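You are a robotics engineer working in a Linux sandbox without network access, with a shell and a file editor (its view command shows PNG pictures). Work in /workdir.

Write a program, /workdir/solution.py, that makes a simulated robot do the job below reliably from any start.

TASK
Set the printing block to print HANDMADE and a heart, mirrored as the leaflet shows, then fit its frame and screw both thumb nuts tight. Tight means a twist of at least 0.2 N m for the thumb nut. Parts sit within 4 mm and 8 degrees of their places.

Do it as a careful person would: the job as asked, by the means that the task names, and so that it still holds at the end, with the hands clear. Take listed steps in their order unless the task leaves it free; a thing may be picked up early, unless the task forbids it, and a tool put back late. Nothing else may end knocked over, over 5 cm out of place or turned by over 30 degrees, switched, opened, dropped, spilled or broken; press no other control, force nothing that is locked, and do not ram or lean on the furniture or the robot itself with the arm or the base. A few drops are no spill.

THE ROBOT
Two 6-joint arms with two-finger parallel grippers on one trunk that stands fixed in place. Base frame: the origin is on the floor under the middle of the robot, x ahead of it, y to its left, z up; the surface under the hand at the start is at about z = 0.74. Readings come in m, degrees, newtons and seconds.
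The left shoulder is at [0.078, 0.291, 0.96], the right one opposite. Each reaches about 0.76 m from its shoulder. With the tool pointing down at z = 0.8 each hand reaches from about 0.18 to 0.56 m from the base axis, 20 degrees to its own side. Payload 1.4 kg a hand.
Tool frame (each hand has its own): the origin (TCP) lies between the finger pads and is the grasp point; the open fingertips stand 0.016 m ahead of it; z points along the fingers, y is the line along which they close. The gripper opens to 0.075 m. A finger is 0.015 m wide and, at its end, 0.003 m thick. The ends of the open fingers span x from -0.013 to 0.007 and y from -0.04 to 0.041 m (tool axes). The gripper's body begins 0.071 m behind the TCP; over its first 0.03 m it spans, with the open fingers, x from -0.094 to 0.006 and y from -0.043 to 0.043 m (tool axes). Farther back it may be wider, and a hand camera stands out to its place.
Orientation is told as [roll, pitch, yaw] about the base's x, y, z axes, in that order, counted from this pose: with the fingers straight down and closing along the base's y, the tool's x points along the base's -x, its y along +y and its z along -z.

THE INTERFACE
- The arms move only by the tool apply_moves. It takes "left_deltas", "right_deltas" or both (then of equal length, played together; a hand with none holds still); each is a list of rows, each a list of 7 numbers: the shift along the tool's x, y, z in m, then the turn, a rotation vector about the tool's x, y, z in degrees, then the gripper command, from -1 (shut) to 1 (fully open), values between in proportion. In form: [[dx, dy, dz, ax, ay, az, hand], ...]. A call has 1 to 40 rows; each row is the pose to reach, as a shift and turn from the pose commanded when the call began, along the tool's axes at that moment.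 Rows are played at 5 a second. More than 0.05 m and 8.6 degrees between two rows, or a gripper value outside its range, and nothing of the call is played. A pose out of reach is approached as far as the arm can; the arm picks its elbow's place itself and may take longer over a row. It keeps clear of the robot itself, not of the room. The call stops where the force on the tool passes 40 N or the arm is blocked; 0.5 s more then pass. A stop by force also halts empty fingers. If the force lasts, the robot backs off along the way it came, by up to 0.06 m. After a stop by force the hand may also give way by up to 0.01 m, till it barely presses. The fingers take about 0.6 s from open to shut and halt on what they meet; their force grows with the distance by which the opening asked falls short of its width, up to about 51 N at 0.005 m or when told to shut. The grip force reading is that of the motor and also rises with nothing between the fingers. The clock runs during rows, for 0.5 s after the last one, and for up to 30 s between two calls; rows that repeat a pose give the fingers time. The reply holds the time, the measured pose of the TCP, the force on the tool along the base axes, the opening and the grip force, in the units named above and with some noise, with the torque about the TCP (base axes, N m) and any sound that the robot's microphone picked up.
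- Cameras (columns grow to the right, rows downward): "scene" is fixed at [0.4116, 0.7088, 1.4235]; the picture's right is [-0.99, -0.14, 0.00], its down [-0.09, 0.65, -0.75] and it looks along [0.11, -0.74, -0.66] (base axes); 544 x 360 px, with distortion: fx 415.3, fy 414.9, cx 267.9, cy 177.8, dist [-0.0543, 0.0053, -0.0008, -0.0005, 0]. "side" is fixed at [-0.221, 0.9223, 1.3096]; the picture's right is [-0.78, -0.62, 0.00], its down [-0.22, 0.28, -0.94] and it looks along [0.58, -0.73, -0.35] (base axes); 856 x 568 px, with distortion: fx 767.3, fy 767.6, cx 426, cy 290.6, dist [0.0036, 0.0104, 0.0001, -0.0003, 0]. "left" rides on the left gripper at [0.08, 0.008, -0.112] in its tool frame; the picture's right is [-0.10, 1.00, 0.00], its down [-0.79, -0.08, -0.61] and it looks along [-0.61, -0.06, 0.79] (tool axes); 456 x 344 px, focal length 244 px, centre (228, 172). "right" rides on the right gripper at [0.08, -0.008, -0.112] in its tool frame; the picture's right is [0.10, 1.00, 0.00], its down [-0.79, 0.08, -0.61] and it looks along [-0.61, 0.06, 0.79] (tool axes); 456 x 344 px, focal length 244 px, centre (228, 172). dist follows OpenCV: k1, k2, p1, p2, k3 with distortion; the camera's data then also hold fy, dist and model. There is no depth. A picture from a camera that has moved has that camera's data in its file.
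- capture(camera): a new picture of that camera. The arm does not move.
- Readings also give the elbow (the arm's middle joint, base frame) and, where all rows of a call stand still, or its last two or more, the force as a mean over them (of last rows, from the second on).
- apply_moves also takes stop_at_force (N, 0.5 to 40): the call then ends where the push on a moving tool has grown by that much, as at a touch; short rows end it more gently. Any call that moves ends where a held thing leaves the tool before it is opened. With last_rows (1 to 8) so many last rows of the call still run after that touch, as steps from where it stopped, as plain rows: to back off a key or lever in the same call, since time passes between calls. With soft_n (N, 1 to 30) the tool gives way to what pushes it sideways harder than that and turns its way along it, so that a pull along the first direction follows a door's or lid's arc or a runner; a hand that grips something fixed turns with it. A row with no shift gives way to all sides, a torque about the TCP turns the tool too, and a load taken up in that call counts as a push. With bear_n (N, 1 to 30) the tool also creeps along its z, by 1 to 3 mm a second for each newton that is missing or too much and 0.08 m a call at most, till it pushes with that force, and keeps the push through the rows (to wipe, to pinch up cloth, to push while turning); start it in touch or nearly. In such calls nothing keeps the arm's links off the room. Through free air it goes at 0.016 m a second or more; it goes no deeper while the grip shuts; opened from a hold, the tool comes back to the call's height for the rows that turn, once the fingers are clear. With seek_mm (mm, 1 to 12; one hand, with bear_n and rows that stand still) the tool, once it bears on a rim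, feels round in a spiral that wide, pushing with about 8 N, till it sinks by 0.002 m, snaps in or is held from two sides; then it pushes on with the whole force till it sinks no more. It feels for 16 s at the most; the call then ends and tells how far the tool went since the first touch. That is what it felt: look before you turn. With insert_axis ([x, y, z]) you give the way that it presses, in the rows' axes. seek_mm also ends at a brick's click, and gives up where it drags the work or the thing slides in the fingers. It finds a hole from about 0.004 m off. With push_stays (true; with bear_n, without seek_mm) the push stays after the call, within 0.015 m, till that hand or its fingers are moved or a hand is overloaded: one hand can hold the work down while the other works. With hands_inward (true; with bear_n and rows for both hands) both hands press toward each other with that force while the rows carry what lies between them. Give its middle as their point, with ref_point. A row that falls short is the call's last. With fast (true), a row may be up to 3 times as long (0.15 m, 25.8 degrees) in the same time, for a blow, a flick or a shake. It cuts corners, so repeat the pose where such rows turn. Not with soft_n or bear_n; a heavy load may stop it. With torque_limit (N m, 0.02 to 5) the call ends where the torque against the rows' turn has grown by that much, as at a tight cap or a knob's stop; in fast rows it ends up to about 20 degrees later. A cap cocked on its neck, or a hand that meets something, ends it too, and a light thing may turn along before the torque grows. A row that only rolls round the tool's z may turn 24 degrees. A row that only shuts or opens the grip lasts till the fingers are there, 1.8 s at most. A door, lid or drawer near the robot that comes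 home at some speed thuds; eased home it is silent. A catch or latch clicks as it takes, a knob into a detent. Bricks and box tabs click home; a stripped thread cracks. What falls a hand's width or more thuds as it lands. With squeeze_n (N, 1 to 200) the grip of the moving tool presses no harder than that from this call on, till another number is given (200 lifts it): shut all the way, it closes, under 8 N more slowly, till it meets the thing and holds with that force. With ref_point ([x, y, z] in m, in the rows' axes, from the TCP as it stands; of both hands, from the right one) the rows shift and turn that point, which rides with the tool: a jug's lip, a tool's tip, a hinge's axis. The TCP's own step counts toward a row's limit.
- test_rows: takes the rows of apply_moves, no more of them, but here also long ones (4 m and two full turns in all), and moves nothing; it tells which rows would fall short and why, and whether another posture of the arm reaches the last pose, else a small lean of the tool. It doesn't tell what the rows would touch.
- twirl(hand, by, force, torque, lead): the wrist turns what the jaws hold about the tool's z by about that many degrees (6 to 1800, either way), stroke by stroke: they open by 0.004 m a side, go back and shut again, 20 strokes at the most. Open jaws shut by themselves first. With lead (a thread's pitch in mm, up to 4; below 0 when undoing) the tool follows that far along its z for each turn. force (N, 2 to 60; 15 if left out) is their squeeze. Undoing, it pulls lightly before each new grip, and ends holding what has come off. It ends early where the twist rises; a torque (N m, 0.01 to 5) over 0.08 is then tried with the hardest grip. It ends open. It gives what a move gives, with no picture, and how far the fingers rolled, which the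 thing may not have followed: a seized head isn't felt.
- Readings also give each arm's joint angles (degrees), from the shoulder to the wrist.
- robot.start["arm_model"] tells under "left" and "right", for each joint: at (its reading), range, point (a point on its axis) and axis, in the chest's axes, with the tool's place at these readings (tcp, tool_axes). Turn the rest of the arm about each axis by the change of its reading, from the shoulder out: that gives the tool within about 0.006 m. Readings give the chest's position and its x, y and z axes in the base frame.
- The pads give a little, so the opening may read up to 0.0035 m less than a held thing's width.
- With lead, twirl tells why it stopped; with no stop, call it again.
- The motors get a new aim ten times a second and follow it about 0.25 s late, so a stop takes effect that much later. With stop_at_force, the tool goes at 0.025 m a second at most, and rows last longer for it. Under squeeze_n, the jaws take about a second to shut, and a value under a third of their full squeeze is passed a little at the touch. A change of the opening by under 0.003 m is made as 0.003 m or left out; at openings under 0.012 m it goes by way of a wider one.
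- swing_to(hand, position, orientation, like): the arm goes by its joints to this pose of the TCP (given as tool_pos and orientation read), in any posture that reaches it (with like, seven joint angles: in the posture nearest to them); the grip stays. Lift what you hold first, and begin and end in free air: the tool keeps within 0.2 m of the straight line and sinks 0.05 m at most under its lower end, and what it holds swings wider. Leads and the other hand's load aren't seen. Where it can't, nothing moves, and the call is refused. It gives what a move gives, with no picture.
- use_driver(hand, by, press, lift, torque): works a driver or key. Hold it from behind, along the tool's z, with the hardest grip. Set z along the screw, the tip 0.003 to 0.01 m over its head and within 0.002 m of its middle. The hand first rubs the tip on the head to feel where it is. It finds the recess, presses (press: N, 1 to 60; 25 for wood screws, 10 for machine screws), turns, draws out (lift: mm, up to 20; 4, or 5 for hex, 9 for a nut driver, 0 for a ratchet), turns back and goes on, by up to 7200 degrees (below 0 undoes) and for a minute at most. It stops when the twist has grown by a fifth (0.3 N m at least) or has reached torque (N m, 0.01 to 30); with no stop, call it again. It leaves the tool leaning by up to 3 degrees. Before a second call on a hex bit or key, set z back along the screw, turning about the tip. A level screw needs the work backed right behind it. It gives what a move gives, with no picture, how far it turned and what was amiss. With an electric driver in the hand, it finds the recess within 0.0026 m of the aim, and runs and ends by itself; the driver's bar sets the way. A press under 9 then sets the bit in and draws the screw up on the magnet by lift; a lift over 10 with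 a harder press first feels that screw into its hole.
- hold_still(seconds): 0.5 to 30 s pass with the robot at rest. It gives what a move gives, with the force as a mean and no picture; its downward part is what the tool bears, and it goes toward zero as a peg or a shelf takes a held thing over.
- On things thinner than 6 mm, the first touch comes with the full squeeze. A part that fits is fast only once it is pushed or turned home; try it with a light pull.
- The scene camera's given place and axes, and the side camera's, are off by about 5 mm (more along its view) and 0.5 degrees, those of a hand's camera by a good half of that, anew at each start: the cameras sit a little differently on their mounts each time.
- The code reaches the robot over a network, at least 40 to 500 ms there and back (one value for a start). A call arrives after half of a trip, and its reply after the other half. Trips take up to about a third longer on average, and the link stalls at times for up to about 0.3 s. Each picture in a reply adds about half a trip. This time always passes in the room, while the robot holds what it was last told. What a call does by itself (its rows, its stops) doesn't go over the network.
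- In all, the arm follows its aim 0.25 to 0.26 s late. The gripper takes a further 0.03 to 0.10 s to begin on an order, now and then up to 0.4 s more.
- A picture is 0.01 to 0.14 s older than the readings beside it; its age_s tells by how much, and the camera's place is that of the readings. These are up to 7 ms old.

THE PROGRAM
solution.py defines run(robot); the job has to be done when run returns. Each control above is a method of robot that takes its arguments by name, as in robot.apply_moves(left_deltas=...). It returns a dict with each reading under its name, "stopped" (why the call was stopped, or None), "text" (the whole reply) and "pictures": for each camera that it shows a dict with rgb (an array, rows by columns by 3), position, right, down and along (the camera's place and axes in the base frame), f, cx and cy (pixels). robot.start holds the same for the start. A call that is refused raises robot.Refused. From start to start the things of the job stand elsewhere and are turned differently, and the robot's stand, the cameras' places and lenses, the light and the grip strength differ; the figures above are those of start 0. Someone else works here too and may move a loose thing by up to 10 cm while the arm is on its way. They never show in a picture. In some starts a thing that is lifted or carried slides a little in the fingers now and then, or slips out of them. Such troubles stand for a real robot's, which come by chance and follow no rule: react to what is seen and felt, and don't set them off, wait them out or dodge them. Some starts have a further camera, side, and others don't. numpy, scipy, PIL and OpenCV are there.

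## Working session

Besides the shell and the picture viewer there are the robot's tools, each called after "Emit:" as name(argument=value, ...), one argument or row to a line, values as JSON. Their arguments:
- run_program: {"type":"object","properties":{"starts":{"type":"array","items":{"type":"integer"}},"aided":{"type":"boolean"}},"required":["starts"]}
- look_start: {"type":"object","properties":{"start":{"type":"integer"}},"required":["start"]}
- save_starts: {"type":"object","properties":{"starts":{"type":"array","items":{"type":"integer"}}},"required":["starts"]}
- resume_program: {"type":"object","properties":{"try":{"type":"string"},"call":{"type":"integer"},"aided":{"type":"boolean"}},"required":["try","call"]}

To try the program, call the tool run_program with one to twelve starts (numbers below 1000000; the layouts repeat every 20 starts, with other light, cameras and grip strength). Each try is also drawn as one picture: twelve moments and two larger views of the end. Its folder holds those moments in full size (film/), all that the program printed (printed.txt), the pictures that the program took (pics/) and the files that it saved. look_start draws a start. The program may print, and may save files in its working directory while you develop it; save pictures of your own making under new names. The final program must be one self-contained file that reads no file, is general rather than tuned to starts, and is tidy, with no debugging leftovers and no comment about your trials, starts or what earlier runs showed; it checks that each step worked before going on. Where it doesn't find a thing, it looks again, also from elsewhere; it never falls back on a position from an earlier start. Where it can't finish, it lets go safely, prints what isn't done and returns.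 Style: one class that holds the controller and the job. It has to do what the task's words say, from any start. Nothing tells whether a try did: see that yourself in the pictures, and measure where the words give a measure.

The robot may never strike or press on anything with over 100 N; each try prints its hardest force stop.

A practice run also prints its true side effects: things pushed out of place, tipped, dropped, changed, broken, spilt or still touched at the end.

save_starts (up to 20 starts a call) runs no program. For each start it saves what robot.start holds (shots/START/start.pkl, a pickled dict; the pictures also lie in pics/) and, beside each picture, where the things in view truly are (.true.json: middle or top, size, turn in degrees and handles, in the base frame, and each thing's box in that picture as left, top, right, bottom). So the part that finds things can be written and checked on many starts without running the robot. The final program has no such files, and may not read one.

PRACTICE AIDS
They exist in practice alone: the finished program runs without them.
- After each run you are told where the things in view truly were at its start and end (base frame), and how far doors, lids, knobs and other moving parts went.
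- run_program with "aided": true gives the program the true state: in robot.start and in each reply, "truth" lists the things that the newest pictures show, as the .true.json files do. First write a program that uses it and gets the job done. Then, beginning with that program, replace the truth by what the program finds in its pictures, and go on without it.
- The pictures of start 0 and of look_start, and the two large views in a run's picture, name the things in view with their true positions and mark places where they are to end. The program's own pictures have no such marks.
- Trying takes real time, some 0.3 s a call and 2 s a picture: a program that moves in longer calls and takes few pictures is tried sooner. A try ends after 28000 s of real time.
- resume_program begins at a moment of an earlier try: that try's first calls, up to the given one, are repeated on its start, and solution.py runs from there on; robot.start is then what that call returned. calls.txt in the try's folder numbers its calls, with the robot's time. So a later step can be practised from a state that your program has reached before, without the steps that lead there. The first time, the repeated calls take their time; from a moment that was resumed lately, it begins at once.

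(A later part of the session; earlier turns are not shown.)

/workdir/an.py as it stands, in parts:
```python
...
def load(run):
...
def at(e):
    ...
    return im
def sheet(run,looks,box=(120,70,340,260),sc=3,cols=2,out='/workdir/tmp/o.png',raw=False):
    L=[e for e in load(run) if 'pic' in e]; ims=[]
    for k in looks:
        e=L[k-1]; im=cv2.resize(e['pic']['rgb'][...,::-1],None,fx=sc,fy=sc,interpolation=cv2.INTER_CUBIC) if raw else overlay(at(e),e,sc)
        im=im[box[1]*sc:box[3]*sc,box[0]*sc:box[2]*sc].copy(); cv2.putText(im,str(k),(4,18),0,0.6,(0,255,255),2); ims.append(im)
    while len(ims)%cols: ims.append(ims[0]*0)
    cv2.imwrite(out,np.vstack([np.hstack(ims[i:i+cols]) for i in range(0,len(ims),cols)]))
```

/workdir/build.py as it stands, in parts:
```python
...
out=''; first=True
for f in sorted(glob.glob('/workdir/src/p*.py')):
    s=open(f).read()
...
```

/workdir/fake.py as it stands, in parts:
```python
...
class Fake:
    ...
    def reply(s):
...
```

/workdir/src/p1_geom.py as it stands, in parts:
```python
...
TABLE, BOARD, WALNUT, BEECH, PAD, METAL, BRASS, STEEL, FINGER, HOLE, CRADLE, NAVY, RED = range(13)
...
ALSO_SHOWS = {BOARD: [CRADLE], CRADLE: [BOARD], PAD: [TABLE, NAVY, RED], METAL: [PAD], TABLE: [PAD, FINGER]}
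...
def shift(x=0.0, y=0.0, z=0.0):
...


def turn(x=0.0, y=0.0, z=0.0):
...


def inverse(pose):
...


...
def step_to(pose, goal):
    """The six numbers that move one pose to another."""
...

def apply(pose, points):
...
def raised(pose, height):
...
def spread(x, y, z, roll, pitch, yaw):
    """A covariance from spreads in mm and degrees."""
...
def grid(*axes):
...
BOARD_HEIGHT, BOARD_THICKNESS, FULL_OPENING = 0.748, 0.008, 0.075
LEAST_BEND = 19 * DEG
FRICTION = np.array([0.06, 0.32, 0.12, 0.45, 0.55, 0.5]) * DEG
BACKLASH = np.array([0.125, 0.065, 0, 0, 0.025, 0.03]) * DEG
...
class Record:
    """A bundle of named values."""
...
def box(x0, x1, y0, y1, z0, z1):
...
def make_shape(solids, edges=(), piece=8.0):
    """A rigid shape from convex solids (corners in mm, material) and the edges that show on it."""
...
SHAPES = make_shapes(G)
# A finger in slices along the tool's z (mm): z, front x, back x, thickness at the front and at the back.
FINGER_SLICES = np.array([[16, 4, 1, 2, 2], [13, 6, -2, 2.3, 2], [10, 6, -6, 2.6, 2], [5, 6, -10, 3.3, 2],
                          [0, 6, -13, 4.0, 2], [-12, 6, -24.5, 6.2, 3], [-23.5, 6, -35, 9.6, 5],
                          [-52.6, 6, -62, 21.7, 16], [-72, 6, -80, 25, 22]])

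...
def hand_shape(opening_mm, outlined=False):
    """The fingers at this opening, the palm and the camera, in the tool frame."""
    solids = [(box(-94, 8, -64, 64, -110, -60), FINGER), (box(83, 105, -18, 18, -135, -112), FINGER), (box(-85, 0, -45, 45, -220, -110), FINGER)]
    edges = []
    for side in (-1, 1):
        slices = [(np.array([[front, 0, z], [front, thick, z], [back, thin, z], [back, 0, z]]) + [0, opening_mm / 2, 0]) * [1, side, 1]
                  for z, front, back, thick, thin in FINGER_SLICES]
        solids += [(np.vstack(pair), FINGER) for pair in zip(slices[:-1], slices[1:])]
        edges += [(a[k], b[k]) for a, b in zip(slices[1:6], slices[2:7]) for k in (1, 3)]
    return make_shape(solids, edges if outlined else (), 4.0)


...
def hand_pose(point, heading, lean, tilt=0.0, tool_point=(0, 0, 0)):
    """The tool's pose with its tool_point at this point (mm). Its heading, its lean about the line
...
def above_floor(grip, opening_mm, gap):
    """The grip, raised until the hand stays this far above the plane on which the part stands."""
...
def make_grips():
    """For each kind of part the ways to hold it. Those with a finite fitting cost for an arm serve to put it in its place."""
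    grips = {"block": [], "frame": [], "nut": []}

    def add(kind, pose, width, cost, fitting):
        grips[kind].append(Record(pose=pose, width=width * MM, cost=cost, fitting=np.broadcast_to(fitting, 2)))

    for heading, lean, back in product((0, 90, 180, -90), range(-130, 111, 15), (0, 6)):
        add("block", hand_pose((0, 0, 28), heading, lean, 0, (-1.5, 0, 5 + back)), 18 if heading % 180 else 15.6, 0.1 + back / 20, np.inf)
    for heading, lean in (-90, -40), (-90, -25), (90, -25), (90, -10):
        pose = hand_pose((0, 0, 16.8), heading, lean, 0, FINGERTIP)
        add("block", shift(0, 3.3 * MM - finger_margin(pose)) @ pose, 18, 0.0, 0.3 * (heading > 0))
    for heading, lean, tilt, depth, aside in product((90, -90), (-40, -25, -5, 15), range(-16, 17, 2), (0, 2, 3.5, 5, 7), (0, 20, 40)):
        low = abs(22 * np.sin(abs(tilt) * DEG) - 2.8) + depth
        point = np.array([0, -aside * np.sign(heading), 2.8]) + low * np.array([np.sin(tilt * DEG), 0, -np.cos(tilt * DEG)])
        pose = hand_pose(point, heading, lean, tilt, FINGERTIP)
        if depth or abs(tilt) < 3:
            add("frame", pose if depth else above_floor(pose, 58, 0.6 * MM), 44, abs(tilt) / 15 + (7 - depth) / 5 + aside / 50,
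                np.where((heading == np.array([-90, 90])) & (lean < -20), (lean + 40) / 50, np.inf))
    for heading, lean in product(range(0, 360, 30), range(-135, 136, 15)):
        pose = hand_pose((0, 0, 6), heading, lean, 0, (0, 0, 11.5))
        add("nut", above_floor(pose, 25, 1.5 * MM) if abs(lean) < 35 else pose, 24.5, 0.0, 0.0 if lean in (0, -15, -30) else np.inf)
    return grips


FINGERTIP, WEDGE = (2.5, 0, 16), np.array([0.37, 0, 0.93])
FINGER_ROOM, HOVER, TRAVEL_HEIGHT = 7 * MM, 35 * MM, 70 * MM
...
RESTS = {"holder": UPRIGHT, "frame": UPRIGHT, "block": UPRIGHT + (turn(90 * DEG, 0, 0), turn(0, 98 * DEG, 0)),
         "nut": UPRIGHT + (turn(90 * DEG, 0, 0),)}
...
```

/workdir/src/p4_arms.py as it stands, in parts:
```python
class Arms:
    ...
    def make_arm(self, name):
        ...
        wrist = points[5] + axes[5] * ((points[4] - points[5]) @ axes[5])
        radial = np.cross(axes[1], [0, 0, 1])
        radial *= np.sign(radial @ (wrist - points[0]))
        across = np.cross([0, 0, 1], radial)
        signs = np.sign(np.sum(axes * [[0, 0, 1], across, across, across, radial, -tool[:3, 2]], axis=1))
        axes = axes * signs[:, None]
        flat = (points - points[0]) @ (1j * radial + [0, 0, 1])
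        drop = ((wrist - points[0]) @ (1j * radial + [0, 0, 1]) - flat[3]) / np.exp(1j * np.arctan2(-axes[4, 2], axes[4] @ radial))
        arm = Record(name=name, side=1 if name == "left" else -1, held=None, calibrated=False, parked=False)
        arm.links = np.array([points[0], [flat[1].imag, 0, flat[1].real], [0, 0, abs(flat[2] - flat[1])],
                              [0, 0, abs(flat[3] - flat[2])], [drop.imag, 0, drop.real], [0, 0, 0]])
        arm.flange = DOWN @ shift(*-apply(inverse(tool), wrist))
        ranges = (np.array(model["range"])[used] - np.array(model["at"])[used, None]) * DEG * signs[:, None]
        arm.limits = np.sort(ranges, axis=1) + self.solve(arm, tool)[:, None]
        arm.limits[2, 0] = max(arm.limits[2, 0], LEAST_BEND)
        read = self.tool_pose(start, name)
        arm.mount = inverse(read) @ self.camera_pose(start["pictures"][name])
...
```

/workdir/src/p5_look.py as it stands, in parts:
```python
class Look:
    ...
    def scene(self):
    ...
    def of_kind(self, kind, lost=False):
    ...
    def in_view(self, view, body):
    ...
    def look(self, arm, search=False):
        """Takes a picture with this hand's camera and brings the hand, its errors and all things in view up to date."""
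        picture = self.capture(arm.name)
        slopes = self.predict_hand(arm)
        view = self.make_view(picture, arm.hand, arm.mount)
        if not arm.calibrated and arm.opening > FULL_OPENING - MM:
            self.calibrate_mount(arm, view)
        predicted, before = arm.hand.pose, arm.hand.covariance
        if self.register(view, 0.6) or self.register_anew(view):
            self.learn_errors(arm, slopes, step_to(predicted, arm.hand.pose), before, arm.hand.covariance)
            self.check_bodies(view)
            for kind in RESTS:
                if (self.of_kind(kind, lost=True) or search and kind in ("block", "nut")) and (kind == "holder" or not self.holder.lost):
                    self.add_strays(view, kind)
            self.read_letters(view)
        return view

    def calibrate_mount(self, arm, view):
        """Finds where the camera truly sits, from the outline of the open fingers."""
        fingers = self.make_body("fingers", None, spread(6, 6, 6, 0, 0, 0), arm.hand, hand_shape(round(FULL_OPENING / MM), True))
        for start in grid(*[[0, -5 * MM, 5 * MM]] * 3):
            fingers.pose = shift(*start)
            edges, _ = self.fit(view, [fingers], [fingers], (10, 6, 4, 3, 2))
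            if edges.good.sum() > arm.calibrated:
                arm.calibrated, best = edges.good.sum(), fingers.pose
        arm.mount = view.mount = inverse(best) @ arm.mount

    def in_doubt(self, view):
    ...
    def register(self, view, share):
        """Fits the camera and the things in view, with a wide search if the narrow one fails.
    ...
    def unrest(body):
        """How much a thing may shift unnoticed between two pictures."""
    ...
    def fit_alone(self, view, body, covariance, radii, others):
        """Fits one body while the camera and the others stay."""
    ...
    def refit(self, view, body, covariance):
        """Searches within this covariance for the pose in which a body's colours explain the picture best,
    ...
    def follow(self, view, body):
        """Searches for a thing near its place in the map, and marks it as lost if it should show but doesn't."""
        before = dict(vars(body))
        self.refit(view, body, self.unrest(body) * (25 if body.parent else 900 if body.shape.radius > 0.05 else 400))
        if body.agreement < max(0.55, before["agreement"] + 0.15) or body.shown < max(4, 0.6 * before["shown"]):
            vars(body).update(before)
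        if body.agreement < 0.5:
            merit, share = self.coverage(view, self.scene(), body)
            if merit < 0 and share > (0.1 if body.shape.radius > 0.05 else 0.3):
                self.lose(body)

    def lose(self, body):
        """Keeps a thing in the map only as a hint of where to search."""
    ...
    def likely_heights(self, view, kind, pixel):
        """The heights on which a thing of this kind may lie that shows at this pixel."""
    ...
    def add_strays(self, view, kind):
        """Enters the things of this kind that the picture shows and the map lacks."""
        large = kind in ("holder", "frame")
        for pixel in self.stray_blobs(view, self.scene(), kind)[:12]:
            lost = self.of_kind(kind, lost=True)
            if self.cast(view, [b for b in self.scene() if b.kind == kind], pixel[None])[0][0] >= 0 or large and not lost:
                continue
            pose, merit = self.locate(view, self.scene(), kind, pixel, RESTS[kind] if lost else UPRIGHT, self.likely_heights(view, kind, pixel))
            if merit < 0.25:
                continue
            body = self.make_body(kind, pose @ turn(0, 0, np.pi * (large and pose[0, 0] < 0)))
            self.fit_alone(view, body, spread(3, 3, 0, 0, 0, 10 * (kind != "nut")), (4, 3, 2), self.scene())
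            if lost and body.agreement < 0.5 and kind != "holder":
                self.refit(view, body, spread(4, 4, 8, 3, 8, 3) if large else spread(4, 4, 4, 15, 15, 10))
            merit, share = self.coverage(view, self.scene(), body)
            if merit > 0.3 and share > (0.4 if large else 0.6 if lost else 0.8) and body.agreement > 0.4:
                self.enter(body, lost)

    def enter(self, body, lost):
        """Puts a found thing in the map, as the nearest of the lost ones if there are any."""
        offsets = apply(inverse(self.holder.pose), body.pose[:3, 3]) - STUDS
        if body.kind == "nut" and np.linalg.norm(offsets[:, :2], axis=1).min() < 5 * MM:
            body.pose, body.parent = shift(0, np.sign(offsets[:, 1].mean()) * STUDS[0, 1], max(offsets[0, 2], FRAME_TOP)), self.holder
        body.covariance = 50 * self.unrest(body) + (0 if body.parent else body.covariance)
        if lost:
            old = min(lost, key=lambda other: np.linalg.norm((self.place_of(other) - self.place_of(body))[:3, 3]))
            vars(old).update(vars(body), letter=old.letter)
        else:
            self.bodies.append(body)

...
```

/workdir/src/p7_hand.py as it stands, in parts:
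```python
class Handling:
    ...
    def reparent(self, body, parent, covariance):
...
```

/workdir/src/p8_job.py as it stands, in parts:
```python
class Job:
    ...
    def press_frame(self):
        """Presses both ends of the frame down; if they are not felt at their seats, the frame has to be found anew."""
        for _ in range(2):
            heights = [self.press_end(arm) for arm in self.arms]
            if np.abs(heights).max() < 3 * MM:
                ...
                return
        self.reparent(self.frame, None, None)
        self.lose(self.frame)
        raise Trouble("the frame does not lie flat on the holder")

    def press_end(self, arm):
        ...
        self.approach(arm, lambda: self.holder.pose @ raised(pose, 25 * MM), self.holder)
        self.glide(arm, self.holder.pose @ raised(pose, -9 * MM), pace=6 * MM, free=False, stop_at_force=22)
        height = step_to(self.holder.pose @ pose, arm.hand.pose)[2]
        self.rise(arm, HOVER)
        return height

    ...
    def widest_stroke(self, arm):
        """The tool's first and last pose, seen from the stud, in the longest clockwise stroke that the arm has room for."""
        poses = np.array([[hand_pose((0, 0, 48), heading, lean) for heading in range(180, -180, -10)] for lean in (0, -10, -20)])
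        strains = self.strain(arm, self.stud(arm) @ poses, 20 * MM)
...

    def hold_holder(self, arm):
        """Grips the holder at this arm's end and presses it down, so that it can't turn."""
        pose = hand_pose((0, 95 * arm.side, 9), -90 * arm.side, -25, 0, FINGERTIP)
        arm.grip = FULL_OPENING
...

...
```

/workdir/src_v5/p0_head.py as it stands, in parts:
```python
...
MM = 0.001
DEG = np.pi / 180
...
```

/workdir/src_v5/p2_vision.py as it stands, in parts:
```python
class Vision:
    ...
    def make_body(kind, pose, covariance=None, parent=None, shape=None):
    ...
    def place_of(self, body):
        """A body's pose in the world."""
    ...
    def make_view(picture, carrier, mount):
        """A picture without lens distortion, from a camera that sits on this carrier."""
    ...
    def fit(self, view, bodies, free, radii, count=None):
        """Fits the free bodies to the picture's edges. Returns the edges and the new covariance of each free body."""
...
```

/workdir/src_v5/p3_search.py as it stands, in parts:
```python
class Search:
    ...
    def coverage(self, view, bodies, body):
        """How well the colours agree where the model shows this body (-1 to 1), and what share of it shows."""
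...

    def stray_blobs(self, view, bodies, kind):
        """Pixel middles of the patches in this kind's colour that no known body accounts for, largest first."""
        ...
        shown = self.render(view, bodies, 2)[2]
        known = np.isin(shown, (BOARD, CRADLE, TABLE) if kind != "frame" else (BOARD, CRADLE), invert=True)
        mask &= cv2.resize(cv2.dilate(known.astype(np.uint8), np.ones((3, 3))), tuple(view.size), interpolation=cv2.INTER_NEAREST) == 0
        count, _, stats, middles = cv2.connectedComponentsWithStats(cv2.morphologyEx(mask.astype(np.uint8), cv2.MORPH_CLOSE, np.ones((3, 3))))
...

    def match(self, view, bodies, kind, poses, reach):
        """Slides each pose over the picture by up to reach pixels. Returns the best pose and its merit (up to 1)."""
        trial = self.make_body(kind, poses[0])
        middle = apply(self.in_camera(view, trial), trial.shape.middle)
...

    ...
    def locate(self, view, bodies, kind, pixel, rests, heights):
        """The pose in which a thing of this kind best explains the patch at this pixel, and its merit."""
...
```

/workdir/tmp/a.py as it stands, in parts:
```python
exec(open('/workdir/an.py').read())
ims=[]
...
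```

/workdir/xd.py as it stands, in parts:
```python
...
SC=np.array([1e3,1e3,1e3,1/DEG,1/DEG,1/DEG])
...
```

```bash
cd /workdir && python3 - <<'E'
def sub(f,a,b):
    p='/workdir/src/'+f; s=open(p).read(); assert s.count(a)==1,(f,a,s.count(a)); open(p,'w').write(s.replace(a,b))
g='p1_geom.py'
sub(g,'''FINGER_SLICES = np.array([[16, 4, 1, 2, 2], [13, 6, -2, 2.3, 2], [10, 6, -6, 2.6, 2], [5, 6, -10, 3.3, 2],
                          [0, 6, -13, 4.0, 2], [-12, 6, -24.5, 6.2, 3], [-23.5, 6, -35, 9.6, 5],
                          [-52.6, 6, -62, 21.7, 16], [-72, 6, -80, 25, 22]])''','''FINGER_SLICES = np.array([[16, 5.7, 1, 2.3, 2], [13, 6, -5.5, 2.6, 2], [8, 6, -10, 3.3, 2], [3, 6, -13, 4.0, 2],
                          [-9, 6, -24.5, 6.2, 3], [-20.5, 6, -35, 9.6, 5], [-49.6, 6, -62, 21.7, 16], [-69, 6, -80, 25, 22]])''')
sub(g,'''    solids = [(box(-94, 8, -64, 64, -110, -60), FINGER), (box(83, 105, -18, 18, -135, -112), FINGER), (box(-85, 0, -45, 45, -220, -110), FINGER)]
''','''    solids = [(box(*sides), FINGER) for sides in ((-94, 8, -64, 64, -107, -57), (88, 108, -18, 18, -135, -112), (-85, 0, -45, 45, -220, -107))]
''')
sub(g,'zip(slices[1:6], slices[2:7])','zip(slices[:5], slices[1:6])')
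sub(g,'(-1.5, 0, 5 + back)','(-1.5, 0, 8 + back)')
sub(g,'hand_pose((0, 0, 16.8), heading, lean, 0, FINGERTIP)','hand_pose((0, 0, 17.5), heading, lean, 0, FINGERTIP)')
sub(g,'''hand_pose((0, 0, 6), heading, lean, 0, (0, 0, 11.5))
        add("nut", above_floor(pose, 25, 1.5 * MM)''','''hand_pose((0, 0, 6), heading, lean, 0, (0, 0, 13.5))
        add("nut", above_floor(pose, 25, 2.5 * MM)''')
sub(g,'FINGERTIP, WEDGE = (2.5, 0, 16),','FINGERTIP, WEDGE = (5.5, 0, 16),')
sub(g,'above_floor(pose, 58, 0.6 * MM)','above_floor(pose, 58, 1 * MM)')
sub(g,'LEAST_BEND = 19 * DEG\n','LEAST_BEND, GIVE_PER_NEWTON = 19 * DEG, 0.19 * MM\n')
j='p8_job.py'
sub(j,'hand_pose((0, 0, 48), heading, lean)','hand_pose((0, 0, 50.5), heading, lean)')
sub(j,'hand_pose((0, 95 * arm.side, 9), -90','hand_pose((0, 99 * arm.side, 10), -90')
sub(j,'''        height = step_to(self.holder.pose @ pose, arm.hand.pose)[2]
''','''        height = step_to(self.holder.pose @ pose, arm.hand.pose)[2] + GIVE_PER_NEWTON * self.reply[arm.name + "_contact_force"][2]
''')
sub(j,'raised(pose, -9 * MM), pace=6 * MM','raised(pose, -8 * MM), pace=6 * MM')
sub(j,'''        self.reparent(self.frame, None, None)
        self.lose(self.frame)
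''','''        self.reparent(self.frame, None, None)
        self.refit(self.look(self.arms[-1]), self.frame, spread(3, 3, 8, 3, 3, 1))
''')
sub(j,'the frame has to be found anew."""','the frame counts as loose again."""')
l='p5_look.py'
sub(l,'''        fingers = self.make_body("fingers", None, spread(6, 6, 6, 0, 0, 0), arm.hand, hand_shape(round(FULL_OPENING / MM), True))
        for start in grid(*[[0, -5 * MM, 5 * MM]] * 3):
            fingers.pose = shift(*start)
            edges, _ = self.fit(view, [fingers], [fingers], (10, 6, 4, 3, 2))
            if edges.good.sum() > arm.calibrated:
                arm.calibrated, best = edges.good.sum(), fingers.pose
        arm.mount = view.mount = inverse(best) @ arm.mount
''','''        shape, fits = hand_shape(round(FULL_OPENING / MM), True), []
        for start in grid(*[[0, -5 * MM, 5 * MM]] * 3):
            fingers = self.make_body("fingers", shift(*start), spread(6, 6, 6, 0, 0, 0), arm.hand, shape)
            edges, _ = self.fit(view, [fingers], [fingers], (10, 6, 4, 3, 2))
            fits.append((edges.good.sum() / len(shape.pieces), fingers.pose[:3, 3]))
        share = max(share for share, _ in fits)
        if share > arm.calibration:
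            offset = np.median([offset for other, offset in fits if other > 0.9 * share], axis=0)
            arm.calibration, arm.mount = share, shift(*-offset) @ arm.mount
            view.mount = arm.mount
''')
sub(l,'if not arm.calibrated and arm.opening','if arm.calibration < 0.7 and arm.opening')
sub('p4_arms.py','calibrated=False','calibration=0.4')
sub(l,'''        if body.agreement < 0.5:
            merit, share''','''        if body.agreement < (0.3 if body is self.holder else 0.5):
            merit, share''')
# search with riders, and over the holder
s='p3_search.py'
sub(s,'''    def stray_blobs(self, view, bodies, kind):''','''    def sought_shape(self, kind):
        """The shape to search for; the holder comes with all that rides on it."""
        riders = [body for body in self.bodies if body.parent and body.parent.kind == kind and not body.lost]
        solids = [(apply(body.pose, part.corners) / MM, part.material) for body in riders for part in body.shape.parts]
        return Record(**{**vars(SHAPES[kind]), "parts": SHAPES[kind].parts + (make_shape(solids).parts if solids else [])})

    def stray_blobs(self, view, bodies, kind):''')
sub(s,'''        known = np.isin(shown, (BOARD, CRADLE, TABLE) if kind != "frame" else (BOARD, CRADLE), invert=True)
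''','''        grounds = [BOARD, CRADLE, TABLE] + [WALNUT, METAL] * bool(self.of_kind(kind, lost=True))
        known = np.isin(shown, [ground for ground in grounds if ground not in [material] + ALSO_SHOWS.get(material, [])
                                and material not in ALSO_SHOWS.get(ground, [])], invert=True) | (shown == TABLE) & (kind == "frame")
''')
E
grep -n "def match" -A22 src/p3_search.py | head -5 >/dev/null; python3 - <<'E'
def sub(f,a,b):
    p='/workdir/src/'+f; s=open(p).read(); assert s.count(a)==1,(f,a,s.count(a)); open(p,'w').write(s.replace(a,b))
s='p3_search.py'
sub(s,'''        grounds = [BOARD, CRADLE, TABLE] + [WALNUT, METAL] * bool(self.of_kind(kind, lost=True))
        known = np.isin(shown, [ground for ground in grounds if ground not in [material] + ALSO_SHOWS.get(material, [])
                                and material not in ALSO_SHOWS.get(ground, [])], invert=True) | (shown == TABLE) & (kind == "frame")
''','''        grounds = [BOARD, CRADLE] + [TABLE] * (kind != "frame") + [WALNUT, METAL] * bool(self.of_kind(kind, lost=True))
        known = np.isin(shown, grounds, invert=True) | (shown == material)
''')
sub(s,'trial = self.make_body(kind, poses[0])','trial = self.make_body(kind, poses[0], shape=self.sought_shape(kind))')
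l='p5_look.py'
sub(l,'body = self.make_body(kind, pose @ turn(0, 0, np.pi * (large and pose[0, 0] < 0)))','body = self.make_body(kind, pose @ turn(0, 0, np.pi * (large and pose[0, 0] < 0)), shape=self.sought_shape(kind))')
sub(l,'''        body.covariance = 50 * self.unrest(body) + (0 if''','''        body.shape, body.covariance = SHAPES[body.kind], 50 * self.unrest(body) + (0 if''')
E
python3 build.py xd.py && cat > t25.py <<'E'
# re-finding tests on logged pictures: lose a thing (and shift its map entry), then look
exec(open('/workdir/an.py').read())
import time
def test(run,kind):
    L=[e for e in load(run) if 'pic' in e]; tr=open(f'/workdir/runs/{run}/trace.txt').read().split('\n')
    n0=int([l for l in tr if 'STEP press' in l][0].split()[0]); good=[e for e in L if n0<e['n']<n0+20][-1]
    out=[]
    later=[e for e in L if e['n']>n0][:12]
    for e in later:
        s=at(e); g=at(good); arm=s.arms[e['arm']=='right']
        g.arms=s.arms; s=g; v=s.make_view(e['pic'],arm.hand,arm.mount); arm.hand.covariance=spread(2,2,2,.4,.4,.4)
        if not s.register(v,.5): out.append('-'); continue
        b=getattr(s,kind); P=s.place_of(b)
        if s.coverage(v,s.scene(),b)[1]<.2 and kind=='frame' or not s.in_view(v,b): out.append('.'); continue
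        if kind=='frame': s.reparent(b,None,None)
        b.pose=shift(.05,.03)@b.pose; b.lost=True; t=time.process_time()
        s.add_strays(v,kind)
        out.append('LOST' if b.lost else str((step_to(P,s.place_of(b))*SC).round().astype(int)[[0,1,2,5]]).replace(' ',','))
    print(run[-2:],kind,' '.join(out),'%.1fs'%(time.process_time()-t))
for run in sys.argv[1:]:
    for kind in ('holder','frame'): test(run,kind)
E
python3 t25.py 031_start40 031_start43 031_start46 031_start57 2>&1 | sed 's/,,*/,/g; s/\[,/[/g' | cut -c1-220
```

```text
40 holder LOST LOST LOST LOST LOST [0,0,0,0] LOST LOST [0,0,0,0] [0,0,0,0] LOST LOST 0.1s
40 frame LOST LOST LOST LOST LOST LOST LOST . LOST LOST . LOST 2.3s
43 holder LOST LOST LOST LOST [0,0,0,0] LOST [0,0,0,0] LOST LOST LOST LOST [0,0,0,0] 0.5s
43 frame LOST LOST LOST LOST LOST LOST LOST . LOST LOST . LOST 0.8s
46 holder LOST LOST LOST LOST LOST LOST LOST LOST [1,41,0,0] [0,0,0,0] LOST LOST 0.1s
46 frame LOST LOST LOST LOST LOST . . LOST LOST LOST LOST . 1.3s
57 holder LOST LOST LOST LOST [0,0,0,0] LOST LOST LOST LOST [0,0,0,0] LOST LOST 0.1s
57 frame LOST LOST LOST LOST LOST . . LOST LOST LOST LOST . 1.2s
```

```bash
cd /workdir && cat > tmp/a.py <<'E'
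exec(open('/workdir/an.py').read())
run='031_start43'
L=[e for e in load(run) if 'pic' in e]; tr=open(f'/workdir/runs/{run}/trace.txt').read().split('\n')
n0=int([l for l in tr if 'STEP press' in l][0].split()[0]); good=[e for e in L if n0<e['n']<n0+20][-1]
ims=[]
for kind in ('holder','frame'):
  for e in [e for e in L if e['n']>n0][2:11]:
    s=at(e); g=at(good); arm=s.arms[e['arm']=='right']; g.arms=s.arms; s=g; v=s.make_view(e['pic'],arm.hand,arm.mount); arm.hand.covariance=spread(2,2,2,.4,.4,.4)
    s.register(v,.5); b=getattr(s,kind); P=s.place_of(b); cov=s.coverage(v,s.scene(),b)
    if kind=='frame': s.reparent(b,None,None)
    b.lost=True; out=[]
    for px in s.stray_blobs(v,s.scene(),kind)[:2]:
        pose,m=s.locate(v,s.scene(),kind,px,RESTS[kind],s.likely_heights(v,kind,px))
        c=s.make_body(kind,pose@turn(0,0,np.pi*(pose[0,0]<0)),shape=s.sought_shape(kind)); s.fit_alone(v,c,spread(3,3,0,0,0,10),(4,3,2),s.scene())
        out.append('%s m%.2f err%s ag%.2f cov%s'%(px.round(),m,(step_to(P,c.pose)*SC).round()[[0,1,2,5]],c.agreement,np.round(s.coverage(v,s.scene(),c),2)))
    print(kind,'true cov %.2f %.2f'%cov,' | '.join(out))
    if kind=='holder':
        im=v.rgb.clip(0,255).astype(np.uint8)[...,::-1].copy(); ims.append(im)
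cv2.imwrite('/workdir/tmp/o.png',np.vstack([np.hstack(ims[i:i+3]) for i in (0,3,6)]))
E
python3 tmp/a.py | sed 's/  */ /g'
```

```text
holder true cov 0.29 0.40 [183. 87.] m-0.00 err[-116. 69. 0. -28.] ag0.14 cov[-1. 0.]
holder true cov 0.51 0.40 [284. 92.] m-0.00 err[-114. -72. -0. 17.] ag0.00 cov[-0.5 0. ]
holder true cov 0.81 0.22 [256. 52.] m0.50 err[-0. -0. -0. 0.] ag0.91 cov[0.8 0.8]
holder true cov 0.47 0.31 [121. 99.] m0.52 err[-0. 12. 0. 0.] ag0.36 cov[0.5 1. ]
holder true cov 0.67 0.17 [76. 74.] m0.33 err[-0. -0. 0. -0.] ag0.75 cov[0.8 0.5]
holder true cov 1.00 0.02 
holder true cov 0.71 0.34 [339. 96.] m0.67 err[ 0. -6. 0. -0.] ag0.29 cov[0.7 0.9]
holder true cov 0.65 0.15 [385. 64.] m0.27 err[ 0. 0. 0. -0.] ag1.00 cov[0.8 0.4]
holder true cov 0.43 0.01 
frame true cov 0.50 0.77 
frame true cov 0.70 0.78 [243. 110.] m0.13 err[246. -55. -0. 19.] ag0.00 cov[0.9 0.7]
frame true cov 0.84 0.57 [182. 51.] m-0.02 err[-57. -95. 22. 27.] ag0.00 cov[-0.6 0. ]
frame true cov 0.73 0.76 [176. 115.] m-0.00 err[ -2. -0. -24. -2.] ag0.00 cov[0. 0.]
frame true cov 0.90 0.41 [73. 88.] m-0.00 err[-19. -2. -24. -17.] ag0.00 cov[0. 0.]
frame true cov 0.98 0.03 
frame true cov 0.76 0.66 [321. 125.] m0.35 err[149. -55. 22. 4.] ag0.13 cov[0.9 0.6]
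frame true cov 0.87 0.35 [383. 88.] m-0.01 err[ -77. -104. 22. -15.] ag0.00 cov[0. 0.]
frame true cov 1.00 0.03 
```

View /workdir/tmp/o.png

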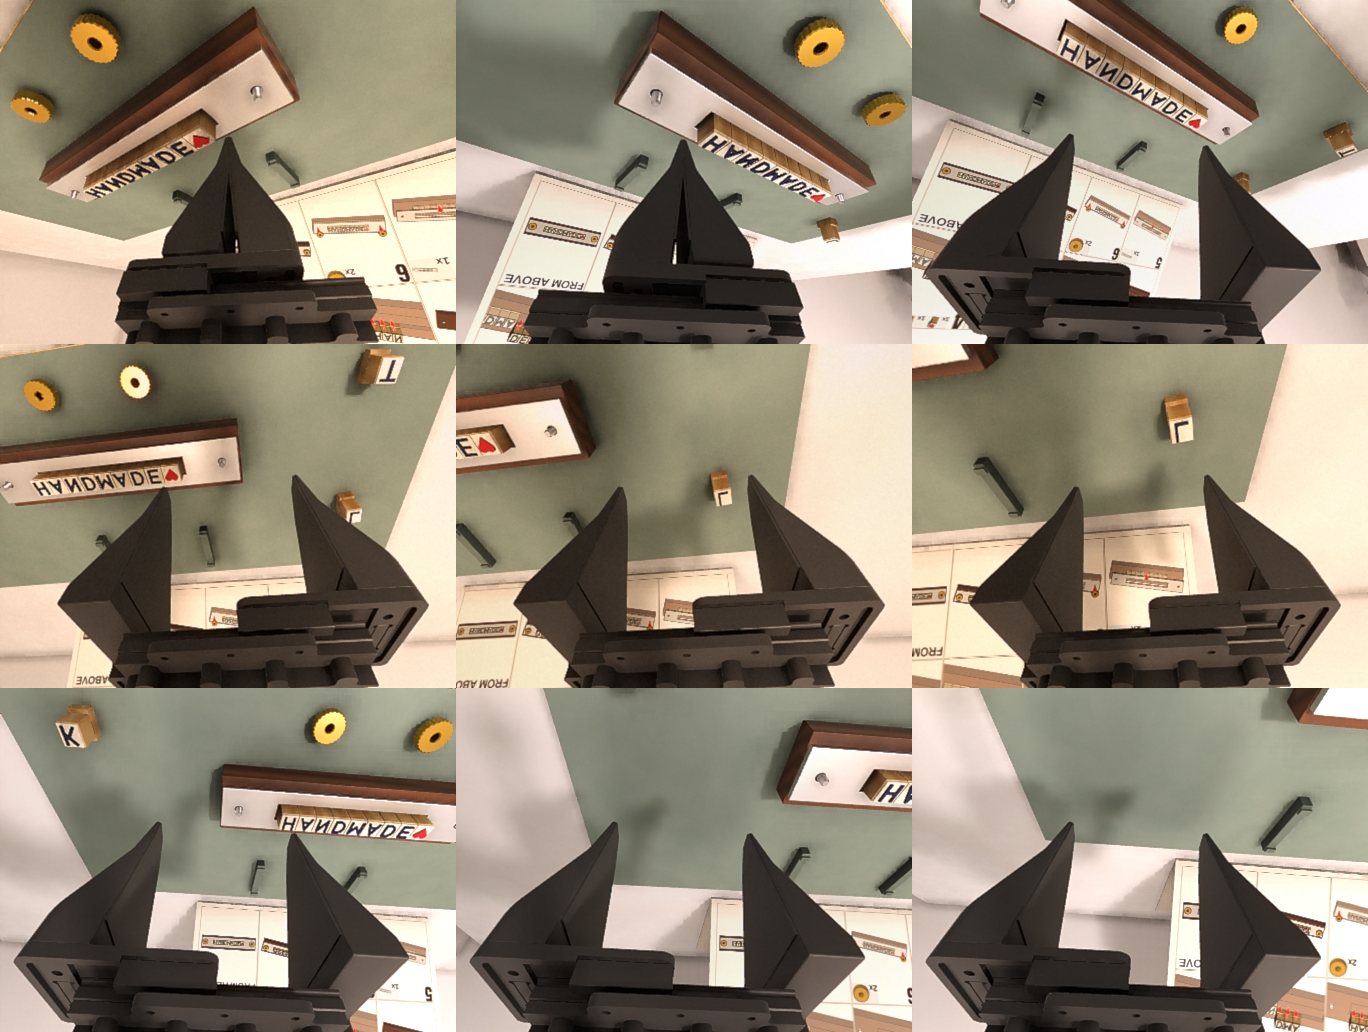

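```bash
cd /workdir && ls && wc -l src/*.py && cat build.py
```

```text
an.py
b1.py
b2.py
b3.py
b4.py
build.py
crop.py
dev.py
ex2.py
ex3.py
exlib.py
fake.py
kin.py
mont.py
pics
res.py
runs
shots
solution.py
src
src_v1
src_v2
src_v3
src_v4
src_v5
start0
t1.py
t10.py
t11.py
t12.py
t13.py
t14.py
t15.py
t16.py
t17.py
t18.py
t19.py
t2.py
t20.py
t21.py
t22.py
t23.py
t24.py
t25.py
t3.py
t4.py
t5.py
t6.py
t7.py
t8.py
t9.py
tmp
tr.py
x1.py
x2.py
x3.py
xd.py
xs.py
xt.py
    20 src/p0_head.py
   308 src/p1_geom.py
   178 src/p2_vision.py
   156 src/p3_search.py
   205 src/p4_arms.py
   259 src/p5_look.py
   135 src/p6_plan.py
    78 src/p7_hand.py
   426 src/p8_job.py
  1765 total
"""build.py [extra files]: joins src/p*.py into solution.py (one class); extra files are appended as they are."""
import sys,glob,re
out=''; first=True
for f in sorted(glob.glob('/workdir/src/p*.py')):
    s=open(f).read()
    m=re.match(r'class \w+:\n',s)
    if m:
        s=s[m.end():]
        if first: s='class PrintingBlockSetter:\n    """Holds the map of the kit, the two arms and the job."""\n\n'+s; first=False
    out+=s
for f in sys.argv[1:]: out+='\n\n'+open(f).read()
open('/workdir/solution.py','w').write(out.rstrip()+'\n')
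```

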